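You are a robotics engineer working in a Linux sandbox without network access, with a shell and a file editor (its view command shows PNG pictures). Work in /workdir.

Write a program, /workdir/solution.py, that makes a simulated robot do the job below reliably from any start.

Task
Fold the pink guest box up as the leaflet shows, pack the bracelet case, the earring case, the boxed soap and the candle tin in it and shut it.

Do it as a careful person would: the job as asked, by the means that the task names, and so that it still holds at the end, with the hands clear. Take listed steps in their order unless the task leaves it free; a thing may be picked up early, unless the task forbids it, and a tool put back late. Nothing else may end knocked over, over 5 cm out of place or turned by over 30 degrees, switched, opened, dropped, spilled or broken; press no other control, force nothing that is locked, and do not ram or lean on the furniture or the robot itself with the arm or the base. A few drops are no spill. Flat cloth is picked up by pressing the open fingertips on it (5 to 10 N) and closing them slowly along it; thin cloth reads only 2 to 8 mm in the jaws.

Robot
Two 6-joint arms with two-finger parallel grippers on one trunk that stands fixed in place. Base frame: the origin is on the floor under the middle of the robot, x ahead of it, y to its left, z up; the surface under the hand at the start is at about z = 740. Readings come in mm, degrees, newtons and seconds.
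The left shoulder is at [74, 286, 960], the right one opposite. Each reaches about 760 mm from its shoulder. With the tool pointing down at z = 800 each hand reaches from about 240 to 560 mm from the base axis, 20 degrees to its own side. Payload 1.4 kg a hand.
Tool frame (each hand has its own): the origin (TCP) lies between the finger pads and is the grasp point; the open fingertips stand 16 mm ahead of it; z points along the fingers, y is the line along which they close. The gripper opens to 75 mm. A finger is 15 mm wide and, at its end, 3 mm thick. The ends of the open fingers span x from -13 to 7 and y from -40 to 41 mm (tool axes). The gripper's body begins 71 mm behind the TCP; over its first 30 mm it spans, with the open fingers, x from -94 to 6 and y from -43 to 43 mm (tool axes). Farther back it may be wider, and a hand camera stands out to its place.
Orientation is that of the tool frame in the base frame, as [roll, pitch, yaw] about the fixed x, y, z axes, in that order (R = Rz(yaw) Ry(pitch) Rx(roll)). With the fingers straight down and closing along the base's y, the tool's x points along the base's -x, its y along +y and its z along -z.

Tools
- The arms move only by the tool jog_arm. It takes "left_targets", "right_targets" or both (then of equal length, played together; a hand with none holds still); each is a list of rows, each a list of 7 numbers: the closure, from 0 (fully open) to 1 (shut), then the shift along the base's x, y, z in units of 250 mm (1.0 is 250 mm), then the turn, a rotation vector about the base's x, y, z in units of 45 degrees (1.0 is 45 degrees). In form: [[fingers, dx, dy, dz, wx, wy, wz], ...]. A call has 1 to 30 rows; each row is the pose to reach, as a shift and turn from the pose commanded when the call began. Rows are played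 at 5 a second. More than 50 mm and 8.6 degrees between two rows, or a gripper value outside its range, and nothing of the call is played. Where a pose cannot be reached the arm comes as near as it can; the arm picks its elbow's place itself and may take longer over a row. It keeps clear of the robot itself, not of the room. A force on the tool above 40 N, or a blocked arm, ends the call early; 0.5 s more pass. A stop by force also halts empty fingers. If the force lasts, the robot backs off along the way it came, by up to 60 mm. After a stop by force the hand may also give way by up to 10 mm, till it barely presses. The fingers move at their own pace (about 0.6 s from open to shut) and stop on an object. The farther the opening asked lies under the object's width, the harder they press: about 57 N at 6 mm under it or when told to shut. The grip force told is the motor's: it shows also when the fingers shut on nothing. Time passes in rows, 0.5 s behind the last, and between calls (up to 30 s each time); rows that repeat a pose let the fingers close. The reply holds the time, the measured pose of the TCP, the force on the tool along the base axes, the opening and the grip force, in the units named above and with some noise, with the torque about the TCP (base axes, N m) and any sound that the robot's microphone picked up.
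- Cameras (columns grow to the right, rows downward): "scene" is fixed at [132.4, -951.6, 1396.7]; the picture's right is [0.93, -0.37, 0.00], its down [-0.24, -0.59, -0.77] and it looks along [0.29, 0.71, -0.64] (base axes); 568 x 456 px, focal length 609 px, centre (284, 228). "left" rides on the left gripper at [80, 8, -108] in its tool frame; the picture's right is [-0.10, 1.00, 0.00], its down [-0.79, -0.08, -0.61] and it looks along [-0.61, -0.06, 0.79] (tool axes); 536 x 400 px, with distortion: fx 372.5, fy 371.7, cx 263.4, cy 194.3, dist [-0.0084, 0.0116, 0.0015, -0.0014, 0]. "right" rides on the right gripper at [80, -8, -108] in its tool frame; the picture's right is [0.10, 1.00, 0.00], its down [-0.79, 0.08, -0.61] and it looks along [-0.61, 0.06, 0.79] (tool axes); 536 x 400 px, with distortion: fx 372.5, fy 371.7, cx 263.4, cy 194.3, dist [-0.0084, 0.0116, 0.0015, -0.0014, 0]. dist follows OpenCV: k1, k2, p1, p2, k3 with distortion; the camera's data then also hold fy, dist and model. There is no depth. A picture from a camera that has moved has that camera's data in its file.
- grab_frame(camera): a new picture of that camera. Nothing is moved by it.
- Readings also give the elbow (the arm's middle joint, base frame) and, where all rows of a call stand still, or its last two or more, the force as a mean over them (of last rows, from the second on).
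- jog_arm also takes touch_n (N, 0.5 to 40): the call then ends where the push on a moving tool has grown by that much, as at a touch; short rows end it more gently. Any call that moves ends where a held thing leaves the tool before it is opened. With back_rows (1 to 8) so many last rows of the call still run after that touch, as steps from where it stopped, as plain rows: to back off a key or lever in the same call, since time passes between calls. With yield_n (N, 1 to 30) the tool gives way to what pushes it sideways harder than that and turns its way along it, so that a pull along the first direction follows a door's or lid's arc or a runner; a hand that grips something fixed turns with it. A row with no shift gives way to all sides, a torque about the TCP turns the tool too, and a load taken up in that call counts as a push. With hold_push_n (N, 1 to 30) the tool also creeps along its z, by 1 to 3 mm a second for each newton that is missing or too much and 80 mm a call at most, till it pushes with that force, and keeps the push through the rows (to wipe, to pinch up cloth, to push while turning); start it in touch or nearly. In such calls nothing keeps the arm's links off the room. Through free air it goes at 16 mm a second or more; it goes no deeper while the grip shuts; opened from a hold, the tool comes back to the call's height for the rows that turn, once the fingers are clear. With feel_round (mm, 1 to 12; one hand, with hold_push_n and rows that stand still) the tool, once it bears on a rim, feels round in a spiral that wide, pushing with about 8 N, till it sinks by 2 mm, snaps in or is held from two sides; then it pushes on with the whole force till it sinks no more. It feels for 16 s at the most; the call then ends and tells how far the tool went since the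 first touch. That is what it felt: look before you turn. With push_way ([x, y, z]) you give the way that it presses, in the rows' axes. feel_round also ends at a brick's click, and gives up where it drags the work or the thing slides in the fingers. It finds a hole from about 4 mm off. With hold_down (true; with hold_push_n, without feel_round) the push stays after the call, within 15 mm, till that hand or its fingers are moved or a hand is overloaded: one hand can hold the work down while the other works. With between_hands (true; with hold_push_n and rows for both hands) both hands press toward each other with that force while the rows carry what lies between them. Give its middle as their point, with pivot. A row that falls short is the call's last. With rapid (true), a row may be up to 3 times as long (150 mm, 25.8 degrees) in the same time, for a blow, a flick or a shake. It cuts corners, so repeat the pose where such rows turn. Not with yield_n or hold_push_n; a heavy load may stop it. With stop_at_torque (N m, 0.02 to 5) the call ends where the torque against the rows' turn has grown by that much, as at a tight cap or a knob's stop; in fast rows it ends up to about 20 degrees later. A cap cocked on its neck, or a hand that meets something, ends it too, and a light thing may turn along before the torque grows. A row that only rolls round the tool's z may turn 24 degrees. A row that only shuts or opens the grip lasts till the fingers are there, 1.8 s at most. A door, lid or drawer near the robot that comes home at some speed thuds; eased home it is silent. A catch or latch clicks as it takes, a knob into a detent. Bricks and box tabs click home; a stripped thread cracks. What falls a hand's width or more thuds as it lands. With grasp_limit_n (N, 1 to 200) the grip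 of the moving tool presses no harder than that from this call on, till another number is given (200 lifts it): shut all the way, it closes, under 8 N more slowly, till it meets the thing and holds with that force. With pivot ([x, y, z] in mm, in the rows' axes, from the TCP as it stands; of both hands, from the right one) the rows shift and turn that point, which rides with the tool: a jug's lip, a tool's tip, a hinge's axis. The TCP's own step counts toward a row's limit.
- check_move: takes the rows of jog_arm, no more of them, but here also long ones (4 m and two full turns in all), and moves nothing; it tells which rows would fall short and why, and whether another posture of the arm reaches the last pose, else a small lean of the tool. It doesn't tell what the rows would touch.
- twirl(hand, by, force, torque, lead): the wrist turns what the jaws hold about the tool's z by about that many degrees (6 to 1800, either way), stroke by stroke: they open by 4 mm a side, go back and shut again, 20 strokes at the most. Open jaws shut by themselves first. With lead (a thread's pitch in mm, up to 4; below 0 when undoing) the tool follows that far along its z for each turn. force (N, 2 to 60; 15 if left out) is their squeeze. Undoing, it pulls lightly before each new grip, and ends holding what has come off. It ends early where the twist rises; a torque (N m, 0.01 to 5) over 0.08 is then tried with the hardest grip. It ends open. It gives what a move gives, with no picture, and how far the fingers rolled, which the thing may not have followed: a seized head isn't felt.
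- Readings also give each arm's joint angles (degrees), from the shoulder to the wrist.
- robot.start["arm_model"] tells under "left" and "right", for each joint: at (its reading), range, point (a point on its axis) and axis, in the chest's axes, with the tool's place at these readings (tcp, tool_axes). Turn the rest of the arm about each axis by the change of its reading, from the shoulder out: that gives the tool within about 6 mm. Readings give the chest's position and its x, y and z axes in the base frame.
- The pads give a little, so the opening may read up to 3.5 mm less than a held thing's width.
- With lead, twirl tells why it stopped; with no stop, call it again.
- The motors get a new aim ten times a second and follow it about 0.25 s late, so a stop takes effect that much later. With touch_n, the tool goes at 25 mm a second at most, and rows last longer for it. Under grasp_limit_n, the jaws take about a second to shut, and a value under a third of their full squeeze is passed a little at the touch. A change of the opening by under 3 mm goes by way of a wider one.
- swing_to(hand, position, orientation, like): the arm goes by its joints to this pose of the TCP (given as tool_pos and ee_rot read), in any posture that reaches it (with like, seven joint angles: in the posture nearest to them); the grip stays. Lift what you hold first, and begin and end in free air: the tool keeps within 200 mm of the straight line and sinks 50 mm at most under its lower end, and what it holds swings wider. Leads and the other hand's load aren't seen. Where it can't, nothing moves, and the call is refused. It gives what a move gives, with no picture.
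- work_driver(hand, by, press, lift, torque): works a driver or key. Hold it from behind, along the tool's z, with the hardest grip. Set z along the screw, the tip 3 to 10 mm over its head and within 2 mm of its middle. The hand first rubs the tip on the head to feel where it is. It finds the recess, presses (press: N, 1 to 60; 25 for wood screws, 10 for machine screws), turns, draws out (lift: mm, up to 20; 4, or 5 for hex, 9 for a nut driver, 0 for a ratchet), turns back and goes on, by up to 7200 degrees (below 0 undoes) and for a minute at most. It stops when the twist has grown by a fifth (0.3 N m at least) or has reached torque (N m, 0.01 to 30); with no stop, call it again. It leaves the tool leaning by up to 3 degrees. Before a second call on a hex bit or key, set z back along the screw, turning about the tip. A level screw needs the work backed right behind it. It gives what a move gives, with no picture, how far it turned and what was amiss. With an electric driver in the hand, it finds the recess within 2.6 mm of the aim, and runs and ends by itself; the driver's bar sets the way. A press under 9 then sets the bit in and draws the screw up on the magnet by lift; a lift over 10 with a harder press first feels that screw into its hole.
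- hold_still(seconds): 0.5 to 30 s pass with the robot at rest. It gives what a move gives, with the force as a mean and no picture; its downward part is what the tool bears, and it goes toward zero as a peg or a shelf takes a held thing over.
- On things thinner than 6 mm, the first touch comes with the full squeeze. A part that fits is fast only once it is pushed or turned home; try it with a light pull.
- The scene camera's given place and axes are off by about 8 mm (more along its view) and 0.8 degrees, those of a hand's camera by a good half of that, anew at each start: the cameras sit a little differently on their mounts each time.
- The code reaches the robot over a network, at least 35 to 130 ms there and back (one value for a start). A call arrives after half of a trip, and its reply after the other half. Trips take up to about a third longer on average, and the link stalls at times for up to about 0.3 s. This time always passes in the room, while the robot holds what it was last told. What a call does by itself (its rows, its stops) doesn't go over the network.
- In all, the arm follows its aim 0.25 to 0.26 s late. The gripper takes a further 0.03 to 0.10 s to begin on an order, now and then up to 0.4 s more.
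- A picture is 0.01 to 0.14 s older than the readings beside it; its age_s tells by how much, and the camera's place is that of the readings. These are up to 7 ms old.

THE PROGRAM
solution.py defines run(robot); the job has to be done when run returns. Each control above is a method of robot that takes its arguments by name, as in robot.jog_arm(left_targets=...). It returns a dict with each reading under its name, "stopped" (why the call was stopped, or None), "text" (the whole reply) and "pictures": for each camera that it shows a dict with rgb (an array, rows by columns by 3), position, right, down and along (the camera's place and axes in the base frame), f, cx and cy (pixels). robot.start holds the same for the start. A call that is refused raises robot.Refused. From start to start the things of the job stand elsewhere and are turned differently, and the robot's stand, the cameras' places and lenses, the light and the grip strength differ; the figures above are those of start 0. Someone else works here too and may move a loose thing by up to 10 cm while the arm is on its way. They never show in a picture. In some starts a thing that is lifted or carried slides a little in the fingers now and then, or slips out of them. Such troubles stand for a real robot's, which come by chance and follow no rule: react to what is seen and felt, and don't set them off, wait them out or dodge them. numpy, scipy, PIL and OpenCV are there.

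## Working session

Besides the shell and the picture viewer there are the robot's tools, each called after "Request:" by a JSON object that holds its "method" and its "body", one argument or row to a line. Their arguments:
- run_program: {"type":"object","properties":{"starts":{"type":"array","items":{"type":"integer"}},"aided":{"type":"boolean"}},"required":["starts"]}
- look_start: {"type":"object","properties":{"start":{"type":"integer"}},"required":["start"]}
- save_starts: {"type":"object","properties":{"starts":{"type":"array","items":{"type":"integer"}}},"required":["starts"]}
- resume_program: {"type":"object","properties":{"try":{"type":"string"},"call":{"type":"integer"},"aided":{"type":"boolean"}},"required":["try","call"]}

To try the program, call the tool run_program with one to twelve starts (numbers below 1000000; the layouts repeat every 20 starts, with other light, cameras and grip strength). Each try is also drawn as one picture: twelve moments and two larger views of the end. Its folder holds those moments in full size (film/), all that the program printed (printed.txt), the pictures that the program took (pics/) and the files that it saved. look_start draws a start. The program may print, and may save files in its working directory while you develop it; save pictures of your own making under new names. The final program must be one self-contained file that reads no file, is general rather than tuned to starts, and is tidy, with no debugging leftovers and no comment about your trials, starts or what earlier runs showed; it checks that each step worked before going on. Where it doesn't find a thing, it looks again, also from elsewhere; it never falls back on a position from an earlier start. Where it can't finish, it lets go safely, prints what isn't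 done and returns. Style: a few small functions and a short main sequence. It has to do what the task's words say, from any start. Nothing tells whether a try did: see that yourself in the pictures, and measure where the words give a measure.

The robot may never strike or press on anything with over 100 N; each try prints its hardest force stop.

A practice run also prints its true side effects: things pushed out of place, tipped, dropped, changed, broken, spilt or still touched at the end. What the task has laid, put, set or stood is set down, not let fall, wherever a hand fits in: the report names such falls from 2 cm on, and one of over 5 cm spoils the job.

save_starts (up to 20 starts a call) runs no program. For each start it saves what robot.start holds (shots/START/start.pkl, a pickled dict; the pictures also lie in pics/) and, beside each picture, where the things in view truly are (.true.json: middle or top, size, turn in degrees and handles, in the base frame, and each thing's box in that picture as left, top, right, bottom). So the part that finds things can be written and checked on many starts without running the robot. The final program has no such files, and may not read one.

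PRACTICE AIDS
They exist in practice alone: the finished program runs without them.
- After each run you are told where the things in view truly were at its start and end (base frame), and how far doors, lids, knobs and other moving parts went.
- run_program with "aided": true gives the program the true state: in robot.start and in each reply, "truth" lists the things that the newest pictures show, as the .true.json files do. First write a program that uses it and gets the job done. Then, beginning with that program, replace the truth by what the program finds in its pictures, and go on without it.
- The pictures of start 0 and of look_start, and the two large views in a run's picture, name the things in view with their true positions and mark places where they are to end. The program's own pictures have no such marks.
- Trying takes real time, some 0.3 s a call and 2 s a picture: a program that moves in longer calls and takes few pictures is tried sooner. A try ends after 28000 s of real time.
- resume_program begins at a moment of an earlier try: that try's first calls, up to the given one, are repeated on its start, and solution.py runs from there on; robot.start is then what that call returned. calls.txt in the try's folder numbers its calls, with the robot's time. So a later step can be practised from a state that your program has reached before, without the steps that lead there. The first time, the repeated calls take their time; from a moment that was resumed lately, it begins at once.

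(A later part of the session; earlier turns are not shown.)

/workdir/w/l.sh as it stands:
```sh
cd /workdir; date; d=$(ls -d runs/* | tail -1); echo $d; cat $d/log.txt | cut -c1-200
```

```bash
cd /workdir; sh w/l.sh | cut -c1-200
```

```text
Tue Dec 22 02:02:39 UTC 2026
runs/057_start132
[-113.6    1.9    0. ] -0.2969555079274902 17.550601832143197
[-113.2   83.9    0. ] 1.6558890174331276 [ -5.1 -64.6  -0.6] -90.29695550792749
209 0 [-119.    2.] 1  Sn=89 Sf=24 Efn=-35 | r [ -4. -63.   3.] off [1. 2. 4.] w 75 g 0 f [-0.  0.  0.]
209 0 [-119.    2.] 1   | l [-115.   90.   -3.] off [-2.  6. -3.] w 0 g 43 f [ 0. -1. 22.]
211 1 [-6.2  0.  -0. ] [-120.    2.] -0  Sf=26 Eff=1 | r [-26. -65.  -0.] off [-13.  -1.  -1.] w 75 g 0 f [6. 1. 1.]
211        [-120.    2.] -0   | l [-115.   90.   -3.] off [-2.  6. -3.] w 0 g 43 f [ 1. -0. 20.]
212 4 [-5.4  0.  -0.6] [-121.    2.] -0  Sf=33 | r [-32. -67.   6.] off [-13.  -2.  -7.] w 75 g 0 f [ 6.  1. -1.]
212        [-121.    2.] -0   | l [-116.   89.   -3.] off [-2.  5. -3.] w 0 g 42 f [ 1.  0. 19.]
213 7 [-4.7  0.  -0.8] [-124.    1.] -3  Sf=42 | r [-43. -72.  14.] off [-16.  -8. -10.] w 75 g 0 f [ 6. -1. -2.]
213        [-124.    1.] -3   | l [-116.   89.   -3.] off [-2.  5. -3.] w 0 g 43 f [ 0. -0. 19.]
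214 10 [-4.2  0.  -0.7] [-128.    0.] -5 2 Sf=48 F=2 B=-2 | r [-53. -76.  22.] off [-13. -11. -11.] w 75 g 0 f [ 5. -1. -2.]
214        [-128.    0.] -5 2  | l [-116.   88.   -2.] off [-3.  4. -2.] w 0 g 43 f [ 0.  1. 20.]
215 13 [-4.3  0.  -0.6] [-131.    0.] -7 2 Sf=62 Eff=0 | r [-69. -78.  30.] off [-11. -13. -10.] w 75 g 0 f [10. -1. -3.]
215        [-131.    0.] -7 2  | l [-117.   87.   -2.] off [-3.  3. -2.] w 0 g 44 f [-0. -0. 20.]
216 16 [-4.9  0.  -1.3] [-133.    0.] -8  Sf=80 Ebn=-33 F=1 B=-0 | r [-87. -78.  30.] off [-12. -14. -10.] w 75 g 0 f [ 7. -2. -0.]
216        [-133.    0.] -8   | l [-117.   87.   -2.] off [-4.  3. -2.] w 0 g 43 f [ 0.  0. 19.]
217 19 [-4.7  0.  -3.5] [-133.    0.] -8  Sf=89 | r [-96. -76.  25.] off [ -6. -11.  -9.] w 75 g 0 f [ 6. -1.  2.]
217        [-133.    0.] -8   | l [-117.   87.   -3.] off [-4.  3. -3.] w 0 g 43 f [ 0. -0. 19.]
219 22 [-6.8  0.  -9.8] [-134.    0.] -8  Sf=92 | r [-99. -74.  14.] off [  1.  -9. -11.] w 75 g 0 f [ 6. -1.  5.]
219        [-134.    0.] -8   | l [-117.   87.   -3.] off [-4.  3. -3.] w 0 g 43 f [ 0.  0. 20.]
220 25 [ -8.4   0.  -18.1] [-144.    1.] -14  Sf=86 F=0 | r [-120.  -84.   -3.] off [-17. -20. -21.] w 75 g 0 f [13. -1. 11.]
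220        [-144.    1.] -14   | l [-118.   87.   -2.] off [-5.  3. -2.] w 0 g 43 f [ 0. -1. 19.]
222 28 [ -8.4   0.  -18.1] [-144.    1.] -14   | r [-120.  -84.   -3.] off [-17. -20. -21.] w 75 g 1 f [10. -2. 10.]
222        [-144.    1.] -14   | l [-118.   87.   -2.] off [-5.  3. -2.] w 0 g 43 f [-0.  0. 19.]
```

```bash
cd /workdir; wc -l p/*.py; cat p/a_geom.py p/b_arm.py
```

```text
  196 p/a_geom.py
  399 p/b_arm.py
  409 p/c_see.py
  122 p/c_see2.py
  142 p/d_pack.py
  416 p/e_fold.py
  101 p/f_main.py
 1785 total
"""Folds the pink guest box, packs it and shuts it.

Places are in mm, angles in degrees.  The world frame is that of the flat blank as first
seen: origin on top of the middle of its floor, y toward the front wall, x away from the robot.
"""
from collections import namedtuple
from contextlib import suppress
from functools import cached_property
from itertools import count, product

import cv2
import numpy as np
from scipy import ndimage
from scipy.spatial.transform import Rotation

X, Y, Z = np.eye(3)
NONE = np.zeros(3)
FAR_OFF = np.array([-999 * Z])


class Failed(Exception):
    """A step could not be done."""


class HeldUp(Failed):
    """A move ended early."""


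class NoRoom(Failed):
    """The hands cannot get at something where it is."""


# ---------------------------------------------------------------- geometry

def vec(*values):
    return np.array(values, float)


def norm(v):
    return float(np.linalg.norm(v))


def sin(a):
    return np.sin(np.radians(a))


def cos(a):
    return np.cos(np.radians(a))


def atan2(y, x):
    return np.degrees(np.arctan2(y, x))


def turn(v):
    """Rotation matrix of a rotation vector in degrees."""
    return cv2.Rodrigues(np.radians(np.asarray(v, float)))[0]


def turn_of(R):
    return np.degrees(Rotation.from_matrix(R).as_rotvec())


def down(yaw=0., tilt=0., toward=0.):
    """Tool pointing down, its camera on the side opposite to yaw, its tip leading by tilt toward an azimuth."""
    return turn(vec(sin(toward), -cos(toward), 0) * tilt) @ turn(Z * yaw) @ np.diag([-1., 1, -1])


# ---------------------------------------------------------------- the blank

def mirrored(half):
    return half + [(-x, y) for x, y in half[::-1]]


def flat_panels():
    """name: (parent, point on its crease, direction away from the parent, outline) in the flat blank."""
    panels = {
        'floor': (None, (0, 0), (0, 1), mirrored([(86.5, -91.6), (86.5, 91.6)])),
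        'front': ('floor', (0, 91.6), (0, 1), mirrored([(86.5, 91.6), (86.5, 144.6)])),
        'ridge': ('front', (0, 144.6), (0, 1), mirrored([(84, 144.6), (84, 151.3)])),
        'inner': ('ridge', (0, 151.3), (0, 1), mirrored([(84, 151.3), (81, 202.4), (63, 202.4), (61, 205.4),
                                                         (31, 205.4), (29, 202.4)])),
        'back': ('floor', (0, -91.6), (0, -1), mirrored([(86.5, -144.8), (86.5, -91.6)])),
        'lid': ('back', (0, -144.8), (0, -1), mirrored([(82.2, -318), (82.2, -144.8)])),
        'flap': ('lid', (0, -318), (0, -1), mirrored([(66, -364.2), (78, -318)]))}
    wing = [(82.2, -149.5), (82.2, -312.5), (127.8, -294.4), (127.8, -198), (115.5, -176.4), (99.8, -157.4)]
    ear = [(89.5, 88), (138, 88), (138, 128), (128, 148.2), (89.5, 148.2)]
    for where, s in (('far', 1), ('near', -1)):
        side = where + ' side'
        panels[side] = ('floor', (s * 86.5, 0), (s, 0),
                        [(s * 86.5, -88), (s * 139.9, -88), (s * 139.9, 88), (s * 86.5, 88)][::s])
        panels[where + ' wing'] = ('lid', (s * 82.2, -245), (s, 0), [(s * x, y) for x, y in wing][::s])
        for end, e in (('front', 1), ('back', -1)):
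            panels[f'{where} {end} ear'] = (side, (s * 114, e * 88), (0, e), [(s * x, e * y) for x, y in ear][::s * e])
    return {name: (parent, vec(*at, 0), vec(*out, 0), np.array([(*p, 0.) for p in outline]))
            for name, (parent, at, out, outline) in panels.items()}


PANELS = flat_panels()
CARD = 3.


def family(name):
    """A panel and all that hang on it."""
    return [name] + [member for child in PANELS if PANELS[child][0] == name for member in family(child)]


class Box:
    """Where the blank lies and how far each crease is bent."""

    def __init__(self):
        self.at = np.zeros(3)
        self.yaw = 0.
        self.bend = dict.fromkeys(PANELS, 0.)

    def state(self, names):
        return vec(*self.at[:2], self.yaw, *(self.bend[name] for name in names))

    def varied(self, state, names):
        """The box at another place and yaw, and with other bends of the named creases."""
        box = Box()
        box.at, box.yaw, box.bend = vec(*state[:2], 0), state[2], {**self.bend, **dict(zip(names, state[3:]))}
        return box

    def way(self, *v):
        return turn(Z * self.yaw) @ vec(*v)

    def place(self, *p):
        return self.at + self.way(*p)

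    def frames(self, **bends):
        """name: (R, t) that carry each panel from the flat blank to the world."""
        bend, frames = {**self.bend, **bends}, {None: (turn(Z * self.yaw), self.at)}
        for name, (parent, at, out, _) in PANELS.items():
            R, t = frames[parent]
            fold, hinge = turn(vec(out[1], -out[0], 0) * bend[name]), at - Z * CARD / 2
            frames[name] = R @ fold, t + R @ (hinge - fold @ hinge)
        return frames

    def point(self, name, *p, **bends):
        """Where a point of the flat blank has come to."""
        R, t = self.frames(**bends)[name]
        return R @ vec(*p) + t

    def rims(self, names=PANELS, **bends):
        """Points along the edges of some panels."""
        frames, points = self.frames(**bends), []
        for name in names:
            (R, t), outline = frames[name], PANELS[name][3]
            for a, b in zip(outline, np.roll(outline, -1, 0)):
                points.append(np.linspace(a, b, int(norm(b - a) / 10) + 2) @ R.T + t)
        return np.vstack(points)


class Item:
    """One of the things to pack: its middle, and its axes along its length, width and height."""

    def __init__(self, name, size, tint, place):
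        self.name, self.size, self.tint, self.place = name, vec(*size), tint, place
        self.at, self.R = None, np.eye(3)
        self.seat = None  # its middle and axes in the hand that holds it
        self.round = 'tin' in name
        self.period = 1 if self.round else 90 if size[0] == size[1] else 180  # it looks the same when turned by this

    def outline(self, step=8):
        """Points round the item at half its height, in its own axes."""
        if self.round:
            return np.array([(cos(a), sin(a), 0) for a in np.arange(0, 360, 2.25 * step)]) * self.size / 2
        corners = np.array([(1, 1, 0), (-1, 1, 0), (-1, -1, 0), (1, -1, 0)]) * self.size / 2
        return np.vstack([np.linspace(a, b, int(norm(b - a) / step) + 1, endpoint=False)
                          for a, b in zip(corners, np.roll(corners, -1, 0))])

    def rim(self):
        """Points on its top."""
        if self.at is None:
            return np.zeros((0, 3))
        return np.vstack([self.outline() * k + Z * self.size[2] / 2 for k in (1, .5)]) @ self.R.T + self.at


def things_to_pack():
    """The items: their sizes, their shares of red and of blue against the card's, and their places in the box."""
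    return [Item('bracelet case', (115, 40, 22), (-.22, -.14), (0, 2)),
            Item('earring case', (46, 46, 26), (-.24, .07), (-36, -49)),
            Item('boxed soap', (65, 42, 22), (-.33, -.13), (0, 49)),
            Item('candle tin', (54, 54, 26), (-.16, -.3), (32, -52))]


def distance(a, b):
    """Least distance between two sets of points, seen from above."""
    return np.linalg.norm(a[:, None, :2] - b[:, :2], axis=2).min(initial=999)


def heading(R):
    return atan2(R[1, 0], R[0, 0])


# ---------------------------------------------------------------- the arms

LOWEST, HIGHEST = vec(-148, -88, 2, -88, 2, -118), vec(173, 118, 175, 88, 178, 118)
STIFFNESS = vec(1.35, 1.35, 1.35, .2, .2, .2)  # N m per degree
LASH = vec(.155, .03, .03, .07, .04, .04)  # how far a joint trails its reading
TIP = vec(0, 0, 15.5)
OPEN = 75.
BOARD = 752.  # about how high the blank lies
# Errors of an arm's readings: base shift and turn, joint offsets, camera shift and turn, sag per N m.
USUAL_ERRORS = np.r_[np.zeros(18), 0, .03, .03, .4, .65, 0]
ERROR_SPREAD = vec(25, 25, 8, 1.2, 1.2, 4, .5, 2, 2, 3, 3, 3, 5, 5, 5, .45, .45, .45, .001, .05, .1, .3, .2, .001)
# Balls that cover an arm: link, centre, radius, and 1 for a pair on the fingers, 2 for a fixed pair.
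BALLS = [(6, 5, 4, 13, 1, 1), (6, -5, 17, -13, 1, 1), (6, 2, 21, -45, 6, 1), (6, -24, 14, -34, 1, 1),
         (6, -69, 15, -47, 4, 1), (6, -23, 21, -67, 3, 1), (6, 1, 32, -76, 4, 2), (6, -83, 35, -83, 5, 2),
         (6, -40, 37, -86, 5, 2), (6, -42, 0, -135, 24, 0), (6, -45, 0, -152, 30, 0), (6, 90, 0, -118, 8, 0),
         (6, 35, 0, -111, 8, 0), (4, -60, 0, 0, 35, 0), (4, 0, 0, -5, 32, 0), (3, 8, 0, 8, 43, 0),
         (2, 0, 0, 0, 45, 0)] + [(2, -60, 0, z, 34, 0) for z in (50, 100, 150, 200)]
BALLS = np.array([(link, x, y * s, z, r, s * (pair == 1)) for link, x, y, z, r, pair in BALLS
                  for s in ((1, -1) if pair else (1,))], float)
RADII = BALLS[:, 4]
TRUNK = np.array(list(product(np.linspace(-60, 163, 8), range(-420, 421, 30), (784, 864))))

# What a hand is to do: the place midway between its fingertips, its orientation and opening, the force
# that it exerts and where along the closing line, and in how many rows it gets there (0: by the distance).
Aim = namedtuple('Aim', 'p R width force lever rows', defaults=(OPEN, NONE, 0., 0))


class Arm:
    """Kinematics of one arm, with the errors of its readings as calibrated."""

    def __init__(self, name):
        self.name, self.sign = name, 1. if name == 'right' else -1.
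        s = self.sign
        self.axes = np.array([Z * s, Y, Y, Y, X * s, Z * s])
        self.pivots = np.array([[60, 0, 960], [80, 0, 960], [80, 0, 1224], [20, 0, 1469], [20, 0, 1543],
                                [20, 0, 1578], [64, 0, 1709.3]]) - Y * 300 * s
        self.mount = vec(80, -8 * s, -108), turn(-Z * 5.57 * s) @ turn(-Y * 37.58) @ turn(Z * 90)
        self.base = np.eye(3), BOARD * Z
        self.errors = USUAL_ERRORS
        self.travel = np.zeros(6)
        self.q = self.aim = self.card = None

    def links(self, q):
        """Orientation and origin of each link, the tool last, in the base frame."""
        R, t, Rs, ts = np.eye(3), NONE, [], []
        for axis, pivot, angle in zip(self.axes, self.pivots, q - vec(0, 0, 0, 0, 90, 0)):
            ts.append(R @ pivot + t)
            R = R @ turn(axis * angle)
            t = ts[-1] - R @ pivot
            Rs.append(R)
        return np.array(Rs + [R]), np.array(ts + [R @ self.pivots[6] + t])

    def pose(self, q):
        Rs, ts = self.links(q)
        return ts[6], Rs[6]

    def angles(self, p, R):
        """Joint angles for a pose of the TCP in the base frame, and the reach that is left."""
        x, y, z = p - R @ vec(44, 0, 166.3) - self.pivots[0]
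        M = turn(-Z * atan2(y, x)) @ R
        pitch = atan2(M[0, 2], M[2, 2]) % 360
        r, z = np.hypot(x, y) - 20 - 74 * sin(pitch), z - 74 * cos(pitch)
        elbow = np.degrees(np.arccos(np.clip((r * r + z * z - 264 ** 2 - 252.24 ** 2) / (2 * 264 * 252.24), -1, 1)))
        shoulder = atan2(r, z) - atan2(252.24 * sin(elbow), 264 + 252.24 * cos(elbow))
        q = vec(self.sign * atan2(y, x), shoulder, elbow + 13.76, pitch - shoulder - elbow - 13.76,
                90 - self.sign * np.degrees(np.arcsin(np.clip(M[1, 2], -1, 1))), self.sign * atan2(M[1, 0], M[1, 1]))
        return q, 512 - np.hypot(r, z)

    def torques(self, q, loads):
        """Joint torques of forces, given as (last joint that bears it, place, force)."""
        Rs, ts = self.links(q)
        axes, torques = np.einsum('kij,kj->ki', Rs[:6], self.axes), np.zeros(6)
        for last, place, force in loads(Rs, ts):
            torques[:last + 1] += (np.cross(force, axes) * (place - ts[:6])).sum(1)[:last + 1] / 1000
        return torques

    def weight(self, q):
        return self.torques(q, lambda Rs, ts: [
            (1, (ts[1] + ts[2]) / 2, -12.75 * Z), (2, (ts[2] + ts[3]) / 2, -9.81 * Z), (3, ts[3], -3.92 * Z),
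            (4, ts[4], -3.92 * Z), (5, ts[6] + Rs[6] @ vec(-44, 0, -100), -7.85 * Z)])

    def to_world(self, errors=None):
        e = self.errors if errors is None else errors
        R = turn(e[3:6]) @ self.base[0].T
        return R, e[:3] - R @ self.base[1]

    def tool(self, q, travel=0., errors=None, weight=None):
        """Where the tool truly is in the world at these readings."""
        e = self.errors if errors is None else errors
        p, R = self.pose(q + e[6:12] + e[18:] * (self.weight(q) if weight is None else weight) - LASH * travel)
        B, t = self.to_world(e)
        return B @ p + t, B @ R

    def camera(self, q, travel, errors=None, weight=None):
        e = self.errors if errors is None else errors
        p, R = self.tool(q, travel, e, weight)
        return p + R @ (self.mount[0] + e[12:15]), R @ turn(e[15:18]) @ self.mount[1]

    def solve(self, aim):
        """True joint angles at an aim, those to command for it, and the room left to the arm's limits."""
        B, t = self.to_world()
        true, reach = self.angles(B.T @ (aim.p - aim.R @ TIP - t), B.T @ aim.R)
        q = true - self.errors[6:12]
        q = q - self.errors[18:] * self.weight(q)
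        if aim.force.any():
            point = TIP + Y * aim.lever
            q = q + self.torques(true, lambda Rs, ts: [(5, ts[6] + Rs[6] @ point, B.T @ aim.force)]) / STIFFNESS
        return true, q, min(3 * reach, 3 * min((q - LOWEST).min(), (HIGHEST - q).min(), q[2] - 22))

    def balls(self, q, width):
        Rs, ts = self.links(q)
        link = BALLS[:, 0].astype(int)
        return np.einsum('kij,kj->ki', Rs[link], BALLS[:, 1:4] + BALLS[:, 5:] * Y * width / 2) + ts[link]

    def room(self, pairs):
        """How far the balls of the arm, as it lies and as commanded, are from the trunk, the leaflet and the table."""
        B, t = self.to_world()
        trunk = np.hypot(np.maximum(pairs[..., 0] - 155, 0), np.maximum(abs(pairs[..., 2] - 823) - 39, 0))
        x, y, z = np.moveaxis(pairs[..., 0, :, :] @ B.T + t, -1, 0)
        leaflet = np.maximum((235 - x) * cos(20) + z * sin(20), y - 170)
        return min((trunk - RADII).min() - 12, (leaflet - RADII).min() - 8, (z - RADII)[..., BALLS[:, 5] == 0].min() - 8)

    def survey(self, aims, things=None):
        """The room that the arm has by itself through these aims, and its balls as it lies and as commanded."""
        room, balls = 99., []
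        for aim in aims:
            true, q, slack = self.solve(aim)
            if slack < 0:
                return slack - 100, None
            pair = np.array([self.balls(true, aim.width), self.balls(q, aim.width)])
            room = min(room, slack + 5, self.room(pair))
            if things is not None:
                room = min(room, hand_gap(aim, things) + 5)
            balls.append(pair)
        return room, np.array(balls)


def hand_gap(aim, points):
    """Least distance from the fingers, the gripper's body and the camera to some points."""
    x, y, z = ((points - aim.p) @ aim.R + TIP).T
    up, out = 15.5 - z, abs(y) - aim.width / 2
    finger = np.max([-up, x - 7, (-x - 6 - .93 * up) * .73, -out, out - np.maximum(2 + .16 * up, .37 * up - 1.2),
                     up - 87], 0)
    body = np.max([z + 71, -z - 230, x - 6, -94 - x, abs(y) - 45], 0)
    camera = np.max([z + 88, -z - 145, x - 105, -x, abs(y) - 32], 0)
    return min(finger.min(), body.min(), camera.min())


def arm_gap(a, b):
    """Least distance between two arms, each given by its balls at several aims."""
    gaps = np.linalg.norm(a[:, None, :, :, None] - b[None, :, :, None], axis=-1) - RADII[:, None] - RADII
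    return gaps.min() - 14


def between(a, b, t):
    return Aim(a.p + (b.p - a.p) * t, turn(turn_of(b.R @ a.R.T) * t) @ a.R, a.width + (b.width - a.width) * t,
               a.force + (b.force - a.force) * t, a.lever + (b.lever - a.lever) * t)


def raised(aim, height):
    return aim._replace(p=vec(*aim.p[:2], max(aim.p[2], height)), force=NONE, rows=0)


class Robot:
    """Moves the two arms by aims in the world frame."""

    def __init__(self, link):
        self.link, self.reading = link, link.start
        self.left, self.right = Arm('left'), Arm('right')
        self.box = Box()
        self.items = things_to_pack()
        self.clicks, self.holder = 0, None
        for arm in (self.left, self.right):
            self.settle(arm)

    def other(self, arm):
        return self.left if arm is self.right else self.right

    def nearer(self, place):
        """The arm on whose side a place lies."""
        return self.left if place[1] > self.box.at[1] - 30 else self.right

    def width(self, arm):
        return self.reading[arm.name + '_width']

    def joints(self, arm):
        R = Rotation.from_euler('xyz', self.reading[arm.name + '_ee_rot'], degrees=True).as_matrix()
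        return arm.angles(vec(*self.reading[arm.name + '_tool_pos']), R)[0]

    def now(self, arm):
        p, R = arm.tool(self.joints(arm), arm.travel)
        return Aim(p + R @ TIP, R, min(OPEN, self.width(arm)))

    def settle(self, arm):
        """Takes the measured pose as the commanded one."""
        arm.q, arm.aim = self.joints(arm), self.now(arm)

    def heed(self, reading):
        """Takes a reply in, and raises HeldUp if the robot was stopped."""
        self.reading = reading
        self.clicks += reading['text'].count('click')
        if reading['stopped']:
            for arm in (self.left, self.right):
                self.settle(arm)
            raise HeldUp(reading['stopped'])

    def play(self, arm, rows, **options):
        """Plays rows of (joint angles, opening), cut to the length that the robot takes."""
        steps, q, longest = [], arm.q, 2.8 if options.get('rapid') else 1
        for goal, width in rows:
            for n in count(1):
                way = [q + (goal - q) * k / n for k in range(n + 1)]
                poses = [arm.pose(q) for q in way]
                if all(max(norm(p1 - p0) / 44, norm(turn_of(R1 @ R0.T)) / 8.1) < longest
                       for (p0, R0), (p1, R1) in zip(poses, poses[1:])):
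                    break
            steps += [(q, width) for q in way[1:]]
            q = goal
        for first in range(0, len(steps), 30):
            (p0, R0), targets = arm.pose(arm.q), []
            for q, width in steps[first:first + 30]:
                p, R = arm.pose(q)
                targets.append([float(np.clip(1 - width / OPEN, 0, 1)), *((p - p0) / 250).tolist(),
                                *(turn_of(R @ R0.T) / 45).tolist()])
                arm.travel, arm.q = np.clip(arm.travel + (q - arm.q) / .4, -1, 1), q
            self.heed(self.link.jog_arm(**{arm.name + '_targets': targets}, **options))
            if 'out of reach' in self.reading['text']:
                self.settle(arm)
                raise HeldUp(f'the {arm.name} arm fell short')

    def trace(self, arm, start, aims, pace=14):
        """Rows along straight lines through the aims."""
        rows, least = [], min(-8, arm.solve(start)[2] - 5)
        for aim in aims:
            n = aim.rows or int(max(norm(aim.p - start.p) / pace, norm(turn_of(aim.R @ start.R.T)) / 7.5,
                                    norm(aim.force - start.force) / 6) + 1)
            for k in range(1, n + 1):
                step = between(start, aim, k / n)
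                _, q, slack = arm.solve(step)
                if slack < least:
                    raise NoRoom(f'the {arm.name} arm does not reach')
                rows.append((q, step.width))
            start = aim
        return rows

    def move(self, arm, *aims, pace=14, **options):
        rows = self.trace(arm, arm.aim, aims, pace)
        arm.aim = aims[-1]._replace(rows=0)
        self.play(arm, rows, **options)

    def shut(self, arm, force, *aims):
        """Shuts the jaws with a limited force, moving through the aims or else at rest."""
        rows = self.trace(arm, arm.aim, aims or [arm.aim._replace(rows=3)])
        arm.aim = (aims[-1] if aims else arm.aim)._replace(width=0., rows=0)
        self.play(arm, [(q, 0.) for q, _ in rows], grasp_limit_n=force)
        for _ in range(5):
            if self.reading[arm.name + '_finger_force'] < .6 * min(force, 40):
                note('   closing', round(self.width(arm)), self.reading[arm.name + '_finger_force'])
                self.wait(.5)

    def swing(self, arm, aim):
        """Goes to an aim in free air by an absolute command, so that the commanded pose is known exactly."""
        q = arm.solve(aim)[1]
        p, R = arm.pose(q)
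        try:
            self.heed(self.link.swing_to(hand=arm.name, position=p.tolist(), like=np.insert(q, 2, 0).tolist(),
                                         orientation=Rotation.from_matrix(R).as_euler('xyz', degrees=True).tolist()))
        except self.link.Refused:
            raise HeldUp(f'the {arm.name} arm could not swing') from None
        arm.q, arm.aim = q, aim._replace(width=arm.aim.width, rows=0)

    def home_in(self, arm):
        """Shifts the command until the hand stands at its aim; gives the shift."""
        aim, shift = arm.aim, NONE
        for _ in range(3):
            miss = (aim.p - self.now(arm).p) * (1, 1, 0)
            if norm(miss) < 1.2:
                break
            shift = shift + miss
            self.move(arm, aim._replace(p=aim.p + shift, rows=2))
        note('   home', shift, aim.p - self.now(arm).p)
        return shift

    def wait(self, seconds):
        self.heed(self.link.hold_still(seconds=seconds))

    def free(self):
        """Lets go of the box, lifts both hands clear and makes their commanded poses known again."""
        for arm in sorted((self.left, self.right), key=lambda arm: norm(arm.aim.force)):
            loose = arm.aim._replace(width=0. if arm is self.holder else min(OPEN, self.width(arm) + 14), force=NONE, rows=4)
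            self.move(arm, loose, self.highest(arm, loose, self.clearance(loose.p, loose.p)))
            self.swing(arm, arm.aim)

    def lying(self, arm):
        """The balls of an arm as it stands."""
        return np.array([[arm.balls(arm.solve(arm.aim)[0], arm.aim.width), arm.balls(arm.q, arm.aim.width)]])

    def in_world(self, arm):
        """The balls of an arm in the world."""
        B, t = arm.to_world()
        return self.lying(arm)[0, 0] @ B.T + t

    def fly(self, arm, aim, over=None):
        """Up, across by the joints and down to the aim; round the other arm if that is in the way."""
        if arm.solve(aim)[2] < -8:
            raise NoRoom(f'the {arm.name} arm does not reach')
        over = self.clearance(arm.aim.p, aim.p) if over is None else over
        start, end = self.highest(arm, arm.aim, over), self.highest(arm, aim, over)
        best = None
        for ahead, aside in ((0, 0), (40, 0), (0, 60), (40, 60), (0, 120), (80, 0)):
            detour = [a._replace(p=a.p + vec(ahead, -aside * arm.sign, 0)) for a in (start, end) if ahead or aside]
            _, qs, slacks = zip(*map(arm.solve, [start, *detour, end]))
            way = np.array([[arm.balls(a + (b - a) * t, max(aim.width, arm.aim.width))] * 2
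                            for a, b in zip(qs, qs[1:]) for t in np.linspace(0, 1, 9)])
            room = min(arm_gap(way, self.lying(self.other(arm))), arm.room(way), *slacks[1:-1])
            if best is None or room > best[0] + 3:
                best = room, qs
            if room > 0:
                break
        loose = [arm.aim._replace(force=NONE)] if arm.aim.force.any() else []
        rows = self.trace(arm, arm.aim, loose + [start], 28) if start.p[2] > arm.aim.p[2] + 1 or loose else []
        rows += [(q, aim.width) for q in best[1][1:]]
        if end.p[2] > aim.p[2] + 1:
            rows += self.trace(arm, end, [aim._replace(rows=0)], 22)
        arm.aim = aim._replace(rows=0)
        try:
            self.play(arm, rows)
        except HeldUp:
            if self.reading['stopped']:
                raise
            self.swing(arm, end)
            self.move(arm, aim._replace(rows=0))

    def clearance(self, a, b):
        """The height at which a hand passes over all that lies between two places."""
        points = self.things()
        near = np.linalg.norm(points[:, None, :2] - np.linspace(a, b, 9)[:, :2], axis=2).min(1) < 110
        return points[near, 2].max(initial=30) + 36

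    @staticmethod
    def highest(arm, aim, height):
        """The aim raised to a height, or as near to it as the arm reaches."""
        while arm.solve(raised(aim, height))[2] < 0 and height > aim.p[2]:
            height -= 8
        return raised(aim, height)

    def in_base(self, arm):
        """Where the box is for an arm."""
        handy = vec(380, -60 * arm.sign, 800)
        return handy + (self.box.at - arm.tool(arm.angles(handy, down())[0])[0]) @ arm.to_world()[0]

    def rest(self, arm, aside=250):
        """The aim at which a hand waits beside the box."""
        (B, t), (x, y, _) = arm.to_world(), self.in_base(arm)
        place = B @ vec(np.clip(x - 60, 290, 380), y - aside * arm.sign, 0) + t
        return Aim(vec(*place[:2], max(130, self.things()[:, 2].max() + 35)), B @ down(), arm.aim.width)

    def park(self, arm):
        rest = self.rest(arm)
        if norm(rest.p - arm.aim.p) > 30 or norm(turn_of(rest.R @ arm.aim.R.T)) > 10:
            self.fly(arm, rest)

    def park_both(self, first):
        for arm in (first, self.other(first)):
            self.park(arm)

    def things(self, box=True, but=None):
        """Points that a hand has to keep off."""
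        rims = self.box.rims()
        return np.vstack([FAR_OFF, rims[(rims[:, 2] > 22) & box]] + [item.rim() for item in self.items if item is not but])

    def choose(self, plans, things=None, holds=None, least=-8, enough=18):
        """Of plans, given as (arm, aims), the one that leaves most room; with holds, also the other hand's aim.

        Without holds, the other hand steps aside if it has to."""
        best, others, near = (-np.inf, None, None, None), {}, self.things()
        for rank, (arm, aims) in enumerate(plans):
            if best[0] > enough - .01 * rank:
                break
            other = self.other(arm)
            room, balls = arm.survey(aims[::max(1, len(aims) // 6)] + aims[-1:], things)
            if arm not in others and room > -50:
                ways = holds(other) if holds else [self.rest(other, d) for d in (250, 330, 420) if not other.aim.force.any()]
                others[arm] = [(99., self.lying(other), None)] * (not holds) + [(*other.survey([a], near), a) for a in ways]
            for place, (own, other_balls, hold) in enumerate(others.get(arm, ())):
                cost = .01 * (rank + place) + 3 * (place > 0 and not holds)
                if min(room, own, enough) - cost > max(best[0], -50):
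                    score = min(room, own, arm_gap(balls, other_balls), enough) - cost
                    if score > best[0]:
                        best = score, arm, aims, hold
        room, arm, aims, hold = best
        roomy(arm, room, enough)
        if room < least:
            raise NoRoom('the hands have no room')
        if hold and not holds:
            self.fly(self.other(arm), hold)
        return arm, aims, hold
```

```bash
cd /workdir; cat w/dev.py; cat w/ed.py; cat w/dry.py; cat w/l.sh
```

```text
"""development harness: the parts in p/, with logging against the truth"""
import time,os,sys,pickle,glob,traceback
sys.path.insert(0,'/workdir/w')
for f in sorted(glob.glob('/workdir/p/*.py')): exec(compile(open(f).read(),f,'exec'))
np.set_printoptions(precision=1,suppress=True,linewidth=200)
LOG=open('log.txt','a') if 'runs' in os.getcwd() else sys.stdout
def note(*a): print(*a,file=LOG,flush=True)
NAMES={'right side':'near side','left side':'far side','right front ear':'near front ear','left front ear':'far front ear','right back ear':'near back ear','left back ear':'far back ear','front wall':'front','wall top':'ridge','inner wall':'inner','back wall':'back','lid':'lid','right lid wing':'near wing','left lid wing':'far wing','lid flap':'flap'}
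AB={'near side':'Sn','far side':'Sf','near front ear':'Efn','far front ear':'Eff','near back ear':'Ebn','far back ear':'Ebf','front':'F','ridge':'T','inner':'I','back':'B','lid':'L','near wing':'Wn','far wing':'Wf','flap':'P'}
MEM={}; CALLS=[0]; TAG=['']; DRY='/tmp' in os.getcwd(); BOT=[None]; SHOWN={}
class Spy:
    def __init__(s,r): s.r=r; s.start=r.start; s.Refused=r.Refused; s.fresh=set(); s.take(r.start)
    def take(s,o):
        if o.get('truth'): MEM.update({t['name']:t for t in o['truth']}); s.fresh={t['name'] for t in o['truth']}
        extra=[l for l in o.get('text','').split('\n') if l and not l.startswith(('stops so far','t:','left_','right_','chest','left joints','right joints'))]
        if extra and o is not s.start and not o.get('pictures'): note('   !',CALLS[0],extra)
        return o
    def __getattr__(s,k):
        def f(**kw):
            CALLS[0]+=1; return s.take(getattr(s.r,k)(**kw))
        return f
def box_truth(M,base,fresh=None):
    B,c=base; t=M['pink guest box']; at=B.T@(vec(*t['centre'])-c); yaw=(t['yaw']-atan2(B[1,0],B[0,0]))%360-180
    return at,yaw,t['tilt'],{v:M['pink guest box '+k]['now'] for k,v in NAMES.items() if 'pink guest box '+k in (M if fresh is None else fresh)}
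def item_truth(M,base,name):
    B,c=base; t=M[name]; return B.T@(vec(*t['centre'])-c),turn(Z*(t['yaw']-atan2(B[1,0],B[0,0]))),t['tilt']
def true_box(robot): return box_truth(MEM,robot.true_base,robot.link.fresh)
def tell(robot,tag='',arm=None):
    if DRY: return
    s=''
    if arm: n=robot.now(arm); s=f"| {arm.name[0]} {n.p.round(0)} off {(n.p-arm.aim.p).round(0)} w {n.width:.0f} g {robot.reading[arm.name+'_finger_force']:.0f} f {vec(*robot.reading[arm.name+'_ft_force']).round(0)}"
    if 'pink guest box' not in MEM or not hasattr(robot,'true_base'): return note(CALLS[0],tag,s)
    at,yaw,tilt,b=true_box(robot)
    new={k:v for k,v in b.items() if abs(v-SHOWN.get(k,0))>FINE[0]}; SHOWN.update(new)
    note(CALLS[0],tag,at[:2].round(0),f'{yaw:.0f}',tilt or '',' '.join(f'{AB[k]}={v:.0f}' for k,v in new.items()),s)
def spotted(it,at,R,how,*scores):
    r=BOT[0]; s=''
    if it.name in MEM and hasattr(r,'true_base'):
        a,T,tilt=item_truth(MEM,r.true_base,it.name); s=f"err {at-a} {(heading(R)-heading(T)+it.period/2)%it.period-it.period/2:.0f} tilt {np.degrees(np.arccos(R[2,2])):.0f}/{tilt}"+' (old)'*(it.name not in r.link.fresh)
    note('   ',how,it.name[:8],at.round(0),*(f'{v:.2f}' for v in scores),s)
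def seen(robot,box,names,share,known):
    s=' '.join(f'{AB[n]}={box.bend[n]:.0f}' for n in names); head=f'{CALLS[0]} see {box.at[:2].round(0)} {box.yaw:.1f} q{share:.2f}'
    if 'pink guest box' in MEM:
        at,yaw,tilt,b=box_truth(MEM,robot.true_base)
        if b.get('ridge',0)<60: b['inner']=b.get('inner',0)+b.get('ridge',0)
        s=f'err {(box.at-at)[:2]} {box.yaw-yaw:.1f} '+' '.join(f'{AB[n]}={box.bend[n]:.0f}/{b.get(n,np.nan):.0f}' for n in names)
    note(head,s)
def roomy(arm,room,enough):
    if room<min(enough,12)-3.5: note('room',arm and arm.name,round(room,2))
def snap(robot,cam='scene'):
    if not DRY and SNAP: robot.link.grab_frame(camera=cam)
SNAP=False; FINE=[1.5]
def keep(robot,tag='end'):
    note('KEPT',tag,CALLS[0],robot.reading['t'],'cpu',round(time.process_time()))
    if not DRY: pickle.dump((CALLS[0],dict(MEM),robot.box.__dict__,[i.__dict__ for i in robot.items],getattr(robot,'true_base',None),[{**a.__dict__,'aim':a.aim and tuple(a.aim)} for a in (robot.left,robot.right)]),open(f'state_{tag}.pkl','wb'))
def restore(link,run,tag):
    link=Spy(link)
    if 'left_tool_pos' not in link.start: link.start=link.hold_still(seconds=.5)
    robot=BOT[0]=Robot(link)
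    n,m,b,items,robot.true_base,arms=pickle.load(open(glob.glob(f'/workdir/runs/{run}*/state_{tag}.pkl')[0],'rb')); CALLS[0]=n; robot.box.__dict__.update(b)
    for k,v in m.items(): MEM.setdefault(k,v)
    for a,d in zip((robot.left,robot.right),arms): a.__dict__.update(d); a.aim=Aim(*a.aim)
    for a,d in zip(robot.items,items): a.at,a.R=d['at'],d['R']
    return robot
def record(robot,arm,view):
    if DRY: return
    e=dict(call=CALLS[0],arm=arm.name,tag=TAG[0],p=view.p,R=view.R,q=view.q,travel=arm.travel,free=np.packbits(view.free>0),pic={k:v for k,v in view.picture.items() if k!='rgb'},png=cv2.imencode('.png',view.picture['rgb'])[1],
      truth={k:MEM[k] for k in MEM},fresh=set(robot.link.fresh),true_base=getattr(robot,'true_base',None),box=(robot.box.at.copy(),robot.box.yaw,dict(robot.box.bend)),items=[(i.at,i.R) for i in robot.items],card=arm.card,hand=tuple(robot.now(arm)))
    pickle.dump(e,open('views.pkl','ab'))
def load(run):
    out=[]; f=open(glob.glob(f'/workdir/runs/{run}/views.pkl')[0],'rb')
    while True:
        try: out.append(pickle.load(f))
        except EOFError: return out
def view_of(e):
    v=View({**e['pic'],'rgb':cv2.imdecode(e['png'],1)},e['p'],e['R']); v.free=np.unpackbits(e['free'])[:v.free.size].reshape(v.free.shape).astype(np.float32); v.card=e.get('card'); return v
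def set_true_base(r):
    if not MEM: return
    c=vec(*MEM['pink guest box']['centre']); c[2]=752; a=[]
    for n,y in [('lid',-144.7),('lid flap',-318),('front wall',91.6),('inner wall',151.3),('wall top',144.6)]:
        if 'pink guest box '+n in MEM: a.append((y,MEM['pink guest box '+n]['pivot'][0]-c[0]))
    a=np.array(a); yaw=np.degrees(-(a[:,0]@a[:,1])/(a[:,0]@a[:,0])); r.true_base=turn(Z*yaw),c; note('TRUE base',c,round(yaw,1))
def go(r,first=0,last=99):
    for what,step,creases in STEPS[first:last]:
        trouble=attempt(r,step,creases)
        if trouble:
            note('FAILED',what,repr(trouble),[f.name for f in traceback.extract_tb(trouble.__traceback__)]); tell(r,'end'); keep(r,'failed')
            with suppress(Failed): r.free()
            return False
    note('DONE'); return True
def begin(link):
    BOT[0]=Robot(Spy(link)); return BOT[0]
def sub(f,a,b,n=1):
    p='/workdir/p/'+f+'.py'; s=open(p).read()
    assert s.count(a)>=1,(f,a); assert n==0 or s.count(a)==n,(f,a,s.count(a)); open(p,'w').write(s.replace(a,b))
def func(f,name,new):
    """replace a top-level function"""
    import re
    p='/workdir/p/'+f+'.py'; s=open(p).read(); m=re.search(r'^def '+name+r'\(.*?(?=^\S|\Z)',s[s.index('def '+name+'('):].replace('\n','\n',1),re.S|re.M) if 0 else None
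    i=s.index('\ndef '+name+'(')+1; m=re.search(r'\n\n\n(?=\S)',s[i:]); j=i+m.start() if m else len(s.rstrip('\n'))
    open(p,'w').write(s[:i]+new.strip('\n')+s[j:] if new else s[:i]+s[j+3:])
"""kinematic dry run: python3 w/dry.py START..."""
import sys,os,time; os.makedirs('/tmp/dry',exist_ok=True); os.chdir('/tmp/dry'); sys.path.insert(0,'/workdir/w')
from dev import *
import dev,lay,kin
class Fake:
    class Refused(Exception): pass
    def __init__(s,n):
        s.start=pickle.load(open(f'/workdir/shots/{n}/start.pkl','rb')); s.start['truth']=list(lay.truth(n).values())
        s.r={**s.start,'text':'','stopped':None,'t':0}; s.cmd={h:kin.pose(s.r,h) for h in kin.SIGN}; s.bot=None
    def set(s,h,p,R,q):
        s.cmd[h]=(p,R); s.r=dict(s.r); s.r[h+'_tool_pos']=list(p); s.r[h+'_ee_rot']=list(Rotation.from_matrix(R).as_euler('xyz',degrees=True)); s.r[h+'_joint angles']=list(np.insert(q,2,0))
    def swing_to(s,hand,position,orientation,like): s.set(hand,vec(*position),Rotation.from_euler('xyz',orientation,degrees=True).as_matrix(),np.delete(like,2)); return s.r
    def jog_arm(s,left_targets=None,right_targets=None,rapid=False,**kw):
        for h,rows in (('left',left_targets),('right',right_targets)):
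            if not rows: continue
            p0,R0=s.cmd[h]; arm=getattr(s.bot,h); other=s.bot.other(arm); worst=np.full(4,999.); things=s.bot.things(); fn=[f.name for f in traceback.extract_stack() if '/p/' in f.filename]
            for i,w in enumerate(rows):
                p=p0+np.array(w[1:4])*250; R=turn(np.array(w[4:])*45)@R0; q,e=arm.angles(p,R); e=min(e,(q-LOWEST).min(),(HIGHEST-q).min())
                b=np.array([[arm.balls(q,75*(1-w[0]))]*2]); tp,tR=arm.tool(q)
                hg=hand_gap(Aim(tp+tR@TIP,tR,75*(1-w[0])),things) if 'fly' in fn and 2<i<len(rows)-3 else 99
                worst=np.minimum(worst,[e,arm.room(b),arm_gap(b,s.bot.lying(other)),hg]) if 'fly' in fn else np.minimum(worst,[e,99,arm_gap(b,s.bot.lying(other)),99])
            if worst[0]<-1 or worst[1:3].min()<-3 or worst[3]<-1: print('TIGHT',fn[1:-1],h,worst.round(0))
            q2=arm.solve(arm.aim._replace(force=NONE))[1] if arm.aim.force.any() else q; s.set(h,*arm.pose(q2),q2); s.cmd[h]=(p,R); s.r[h+'_width']=max(75*(1-w[0]),s.item if w[0]==1 and ('pick_up' in fn or 'put_down' in fn) else 2.5*('turn_ear' in fn)); s.r[h+'_finger_force']=50; s.r['t']+=len(rows)/5+.6; s.r['text']='click click' if 'lock_front' in fn else ''
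        return s.r
    def hold_still(s,seconds): s.r['t']+=seconds; return {**s.r,'text':'','left_width':45,'right_width':45}
def take(robot,arm): robot.link.r.r['t']+=2
dev.fit_box=lambda box,views,names:(box,1)
def tk(robot,arm):
    robot.link.r.r['t']+=2; v=type('V',(),{})(); v.p=arm.aim.p+arm.aim.R@(arm.mount[0]-TIP); return v
dev.take=tk; dev.fit_item=lambda *a:True; dev.seen=lambda *a:0
def find(r):
    for it in r.items:
        if it.at is None: it.at,it.R,_=item_truth(MEM,r.true_base,it.name)
dev.find_items=find; STEPS[1]=('items',find,None)
pu=dev.pick_up
def pick_up(robot,arm,item,pick):
    robot.link.r.item=item.size[1]; print('  pick',item.name,arm.name,item.at,round(heading(pick.R@down())),round(np.degrees(np.arccos(-pick.R[2,2]))),pick.width); return pu(robot,arm,item,pick)
dev.pick_up=pick_up
dev.note=lambda *a: a[0][:3] in('   ','KEP') or print(' ',*a,[f.name for f in traceback.extract_stack() if '/p/' in f.filename][1:-1] if a[0]=='room' else '')
for n in map(int,sys.argv[1:]):
    MEM.clear(); f=Fake(n); r=Robot(Spy(f)); f.bot=r; t=MEM['pink guest box']; c=vec(*t['centre'][:2],752); r.true_base=turn(Z*(t['yaw']%360-180)),c; print('START',n,c[:2]); t0=time.time()
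    for a in (r.left,r.right): a.base=r.true_base; a.errors=np.zeros(24); r.settle(a); r.swing(a,r.rest(a))
    go(r,1); print('  t',round(f.r['t']),round(time.time()-t0))
cd /workdir; date; d=$(ls -d runs/* | tail -1); echo $d; cat $d/log.txt | cut -c1-200
```

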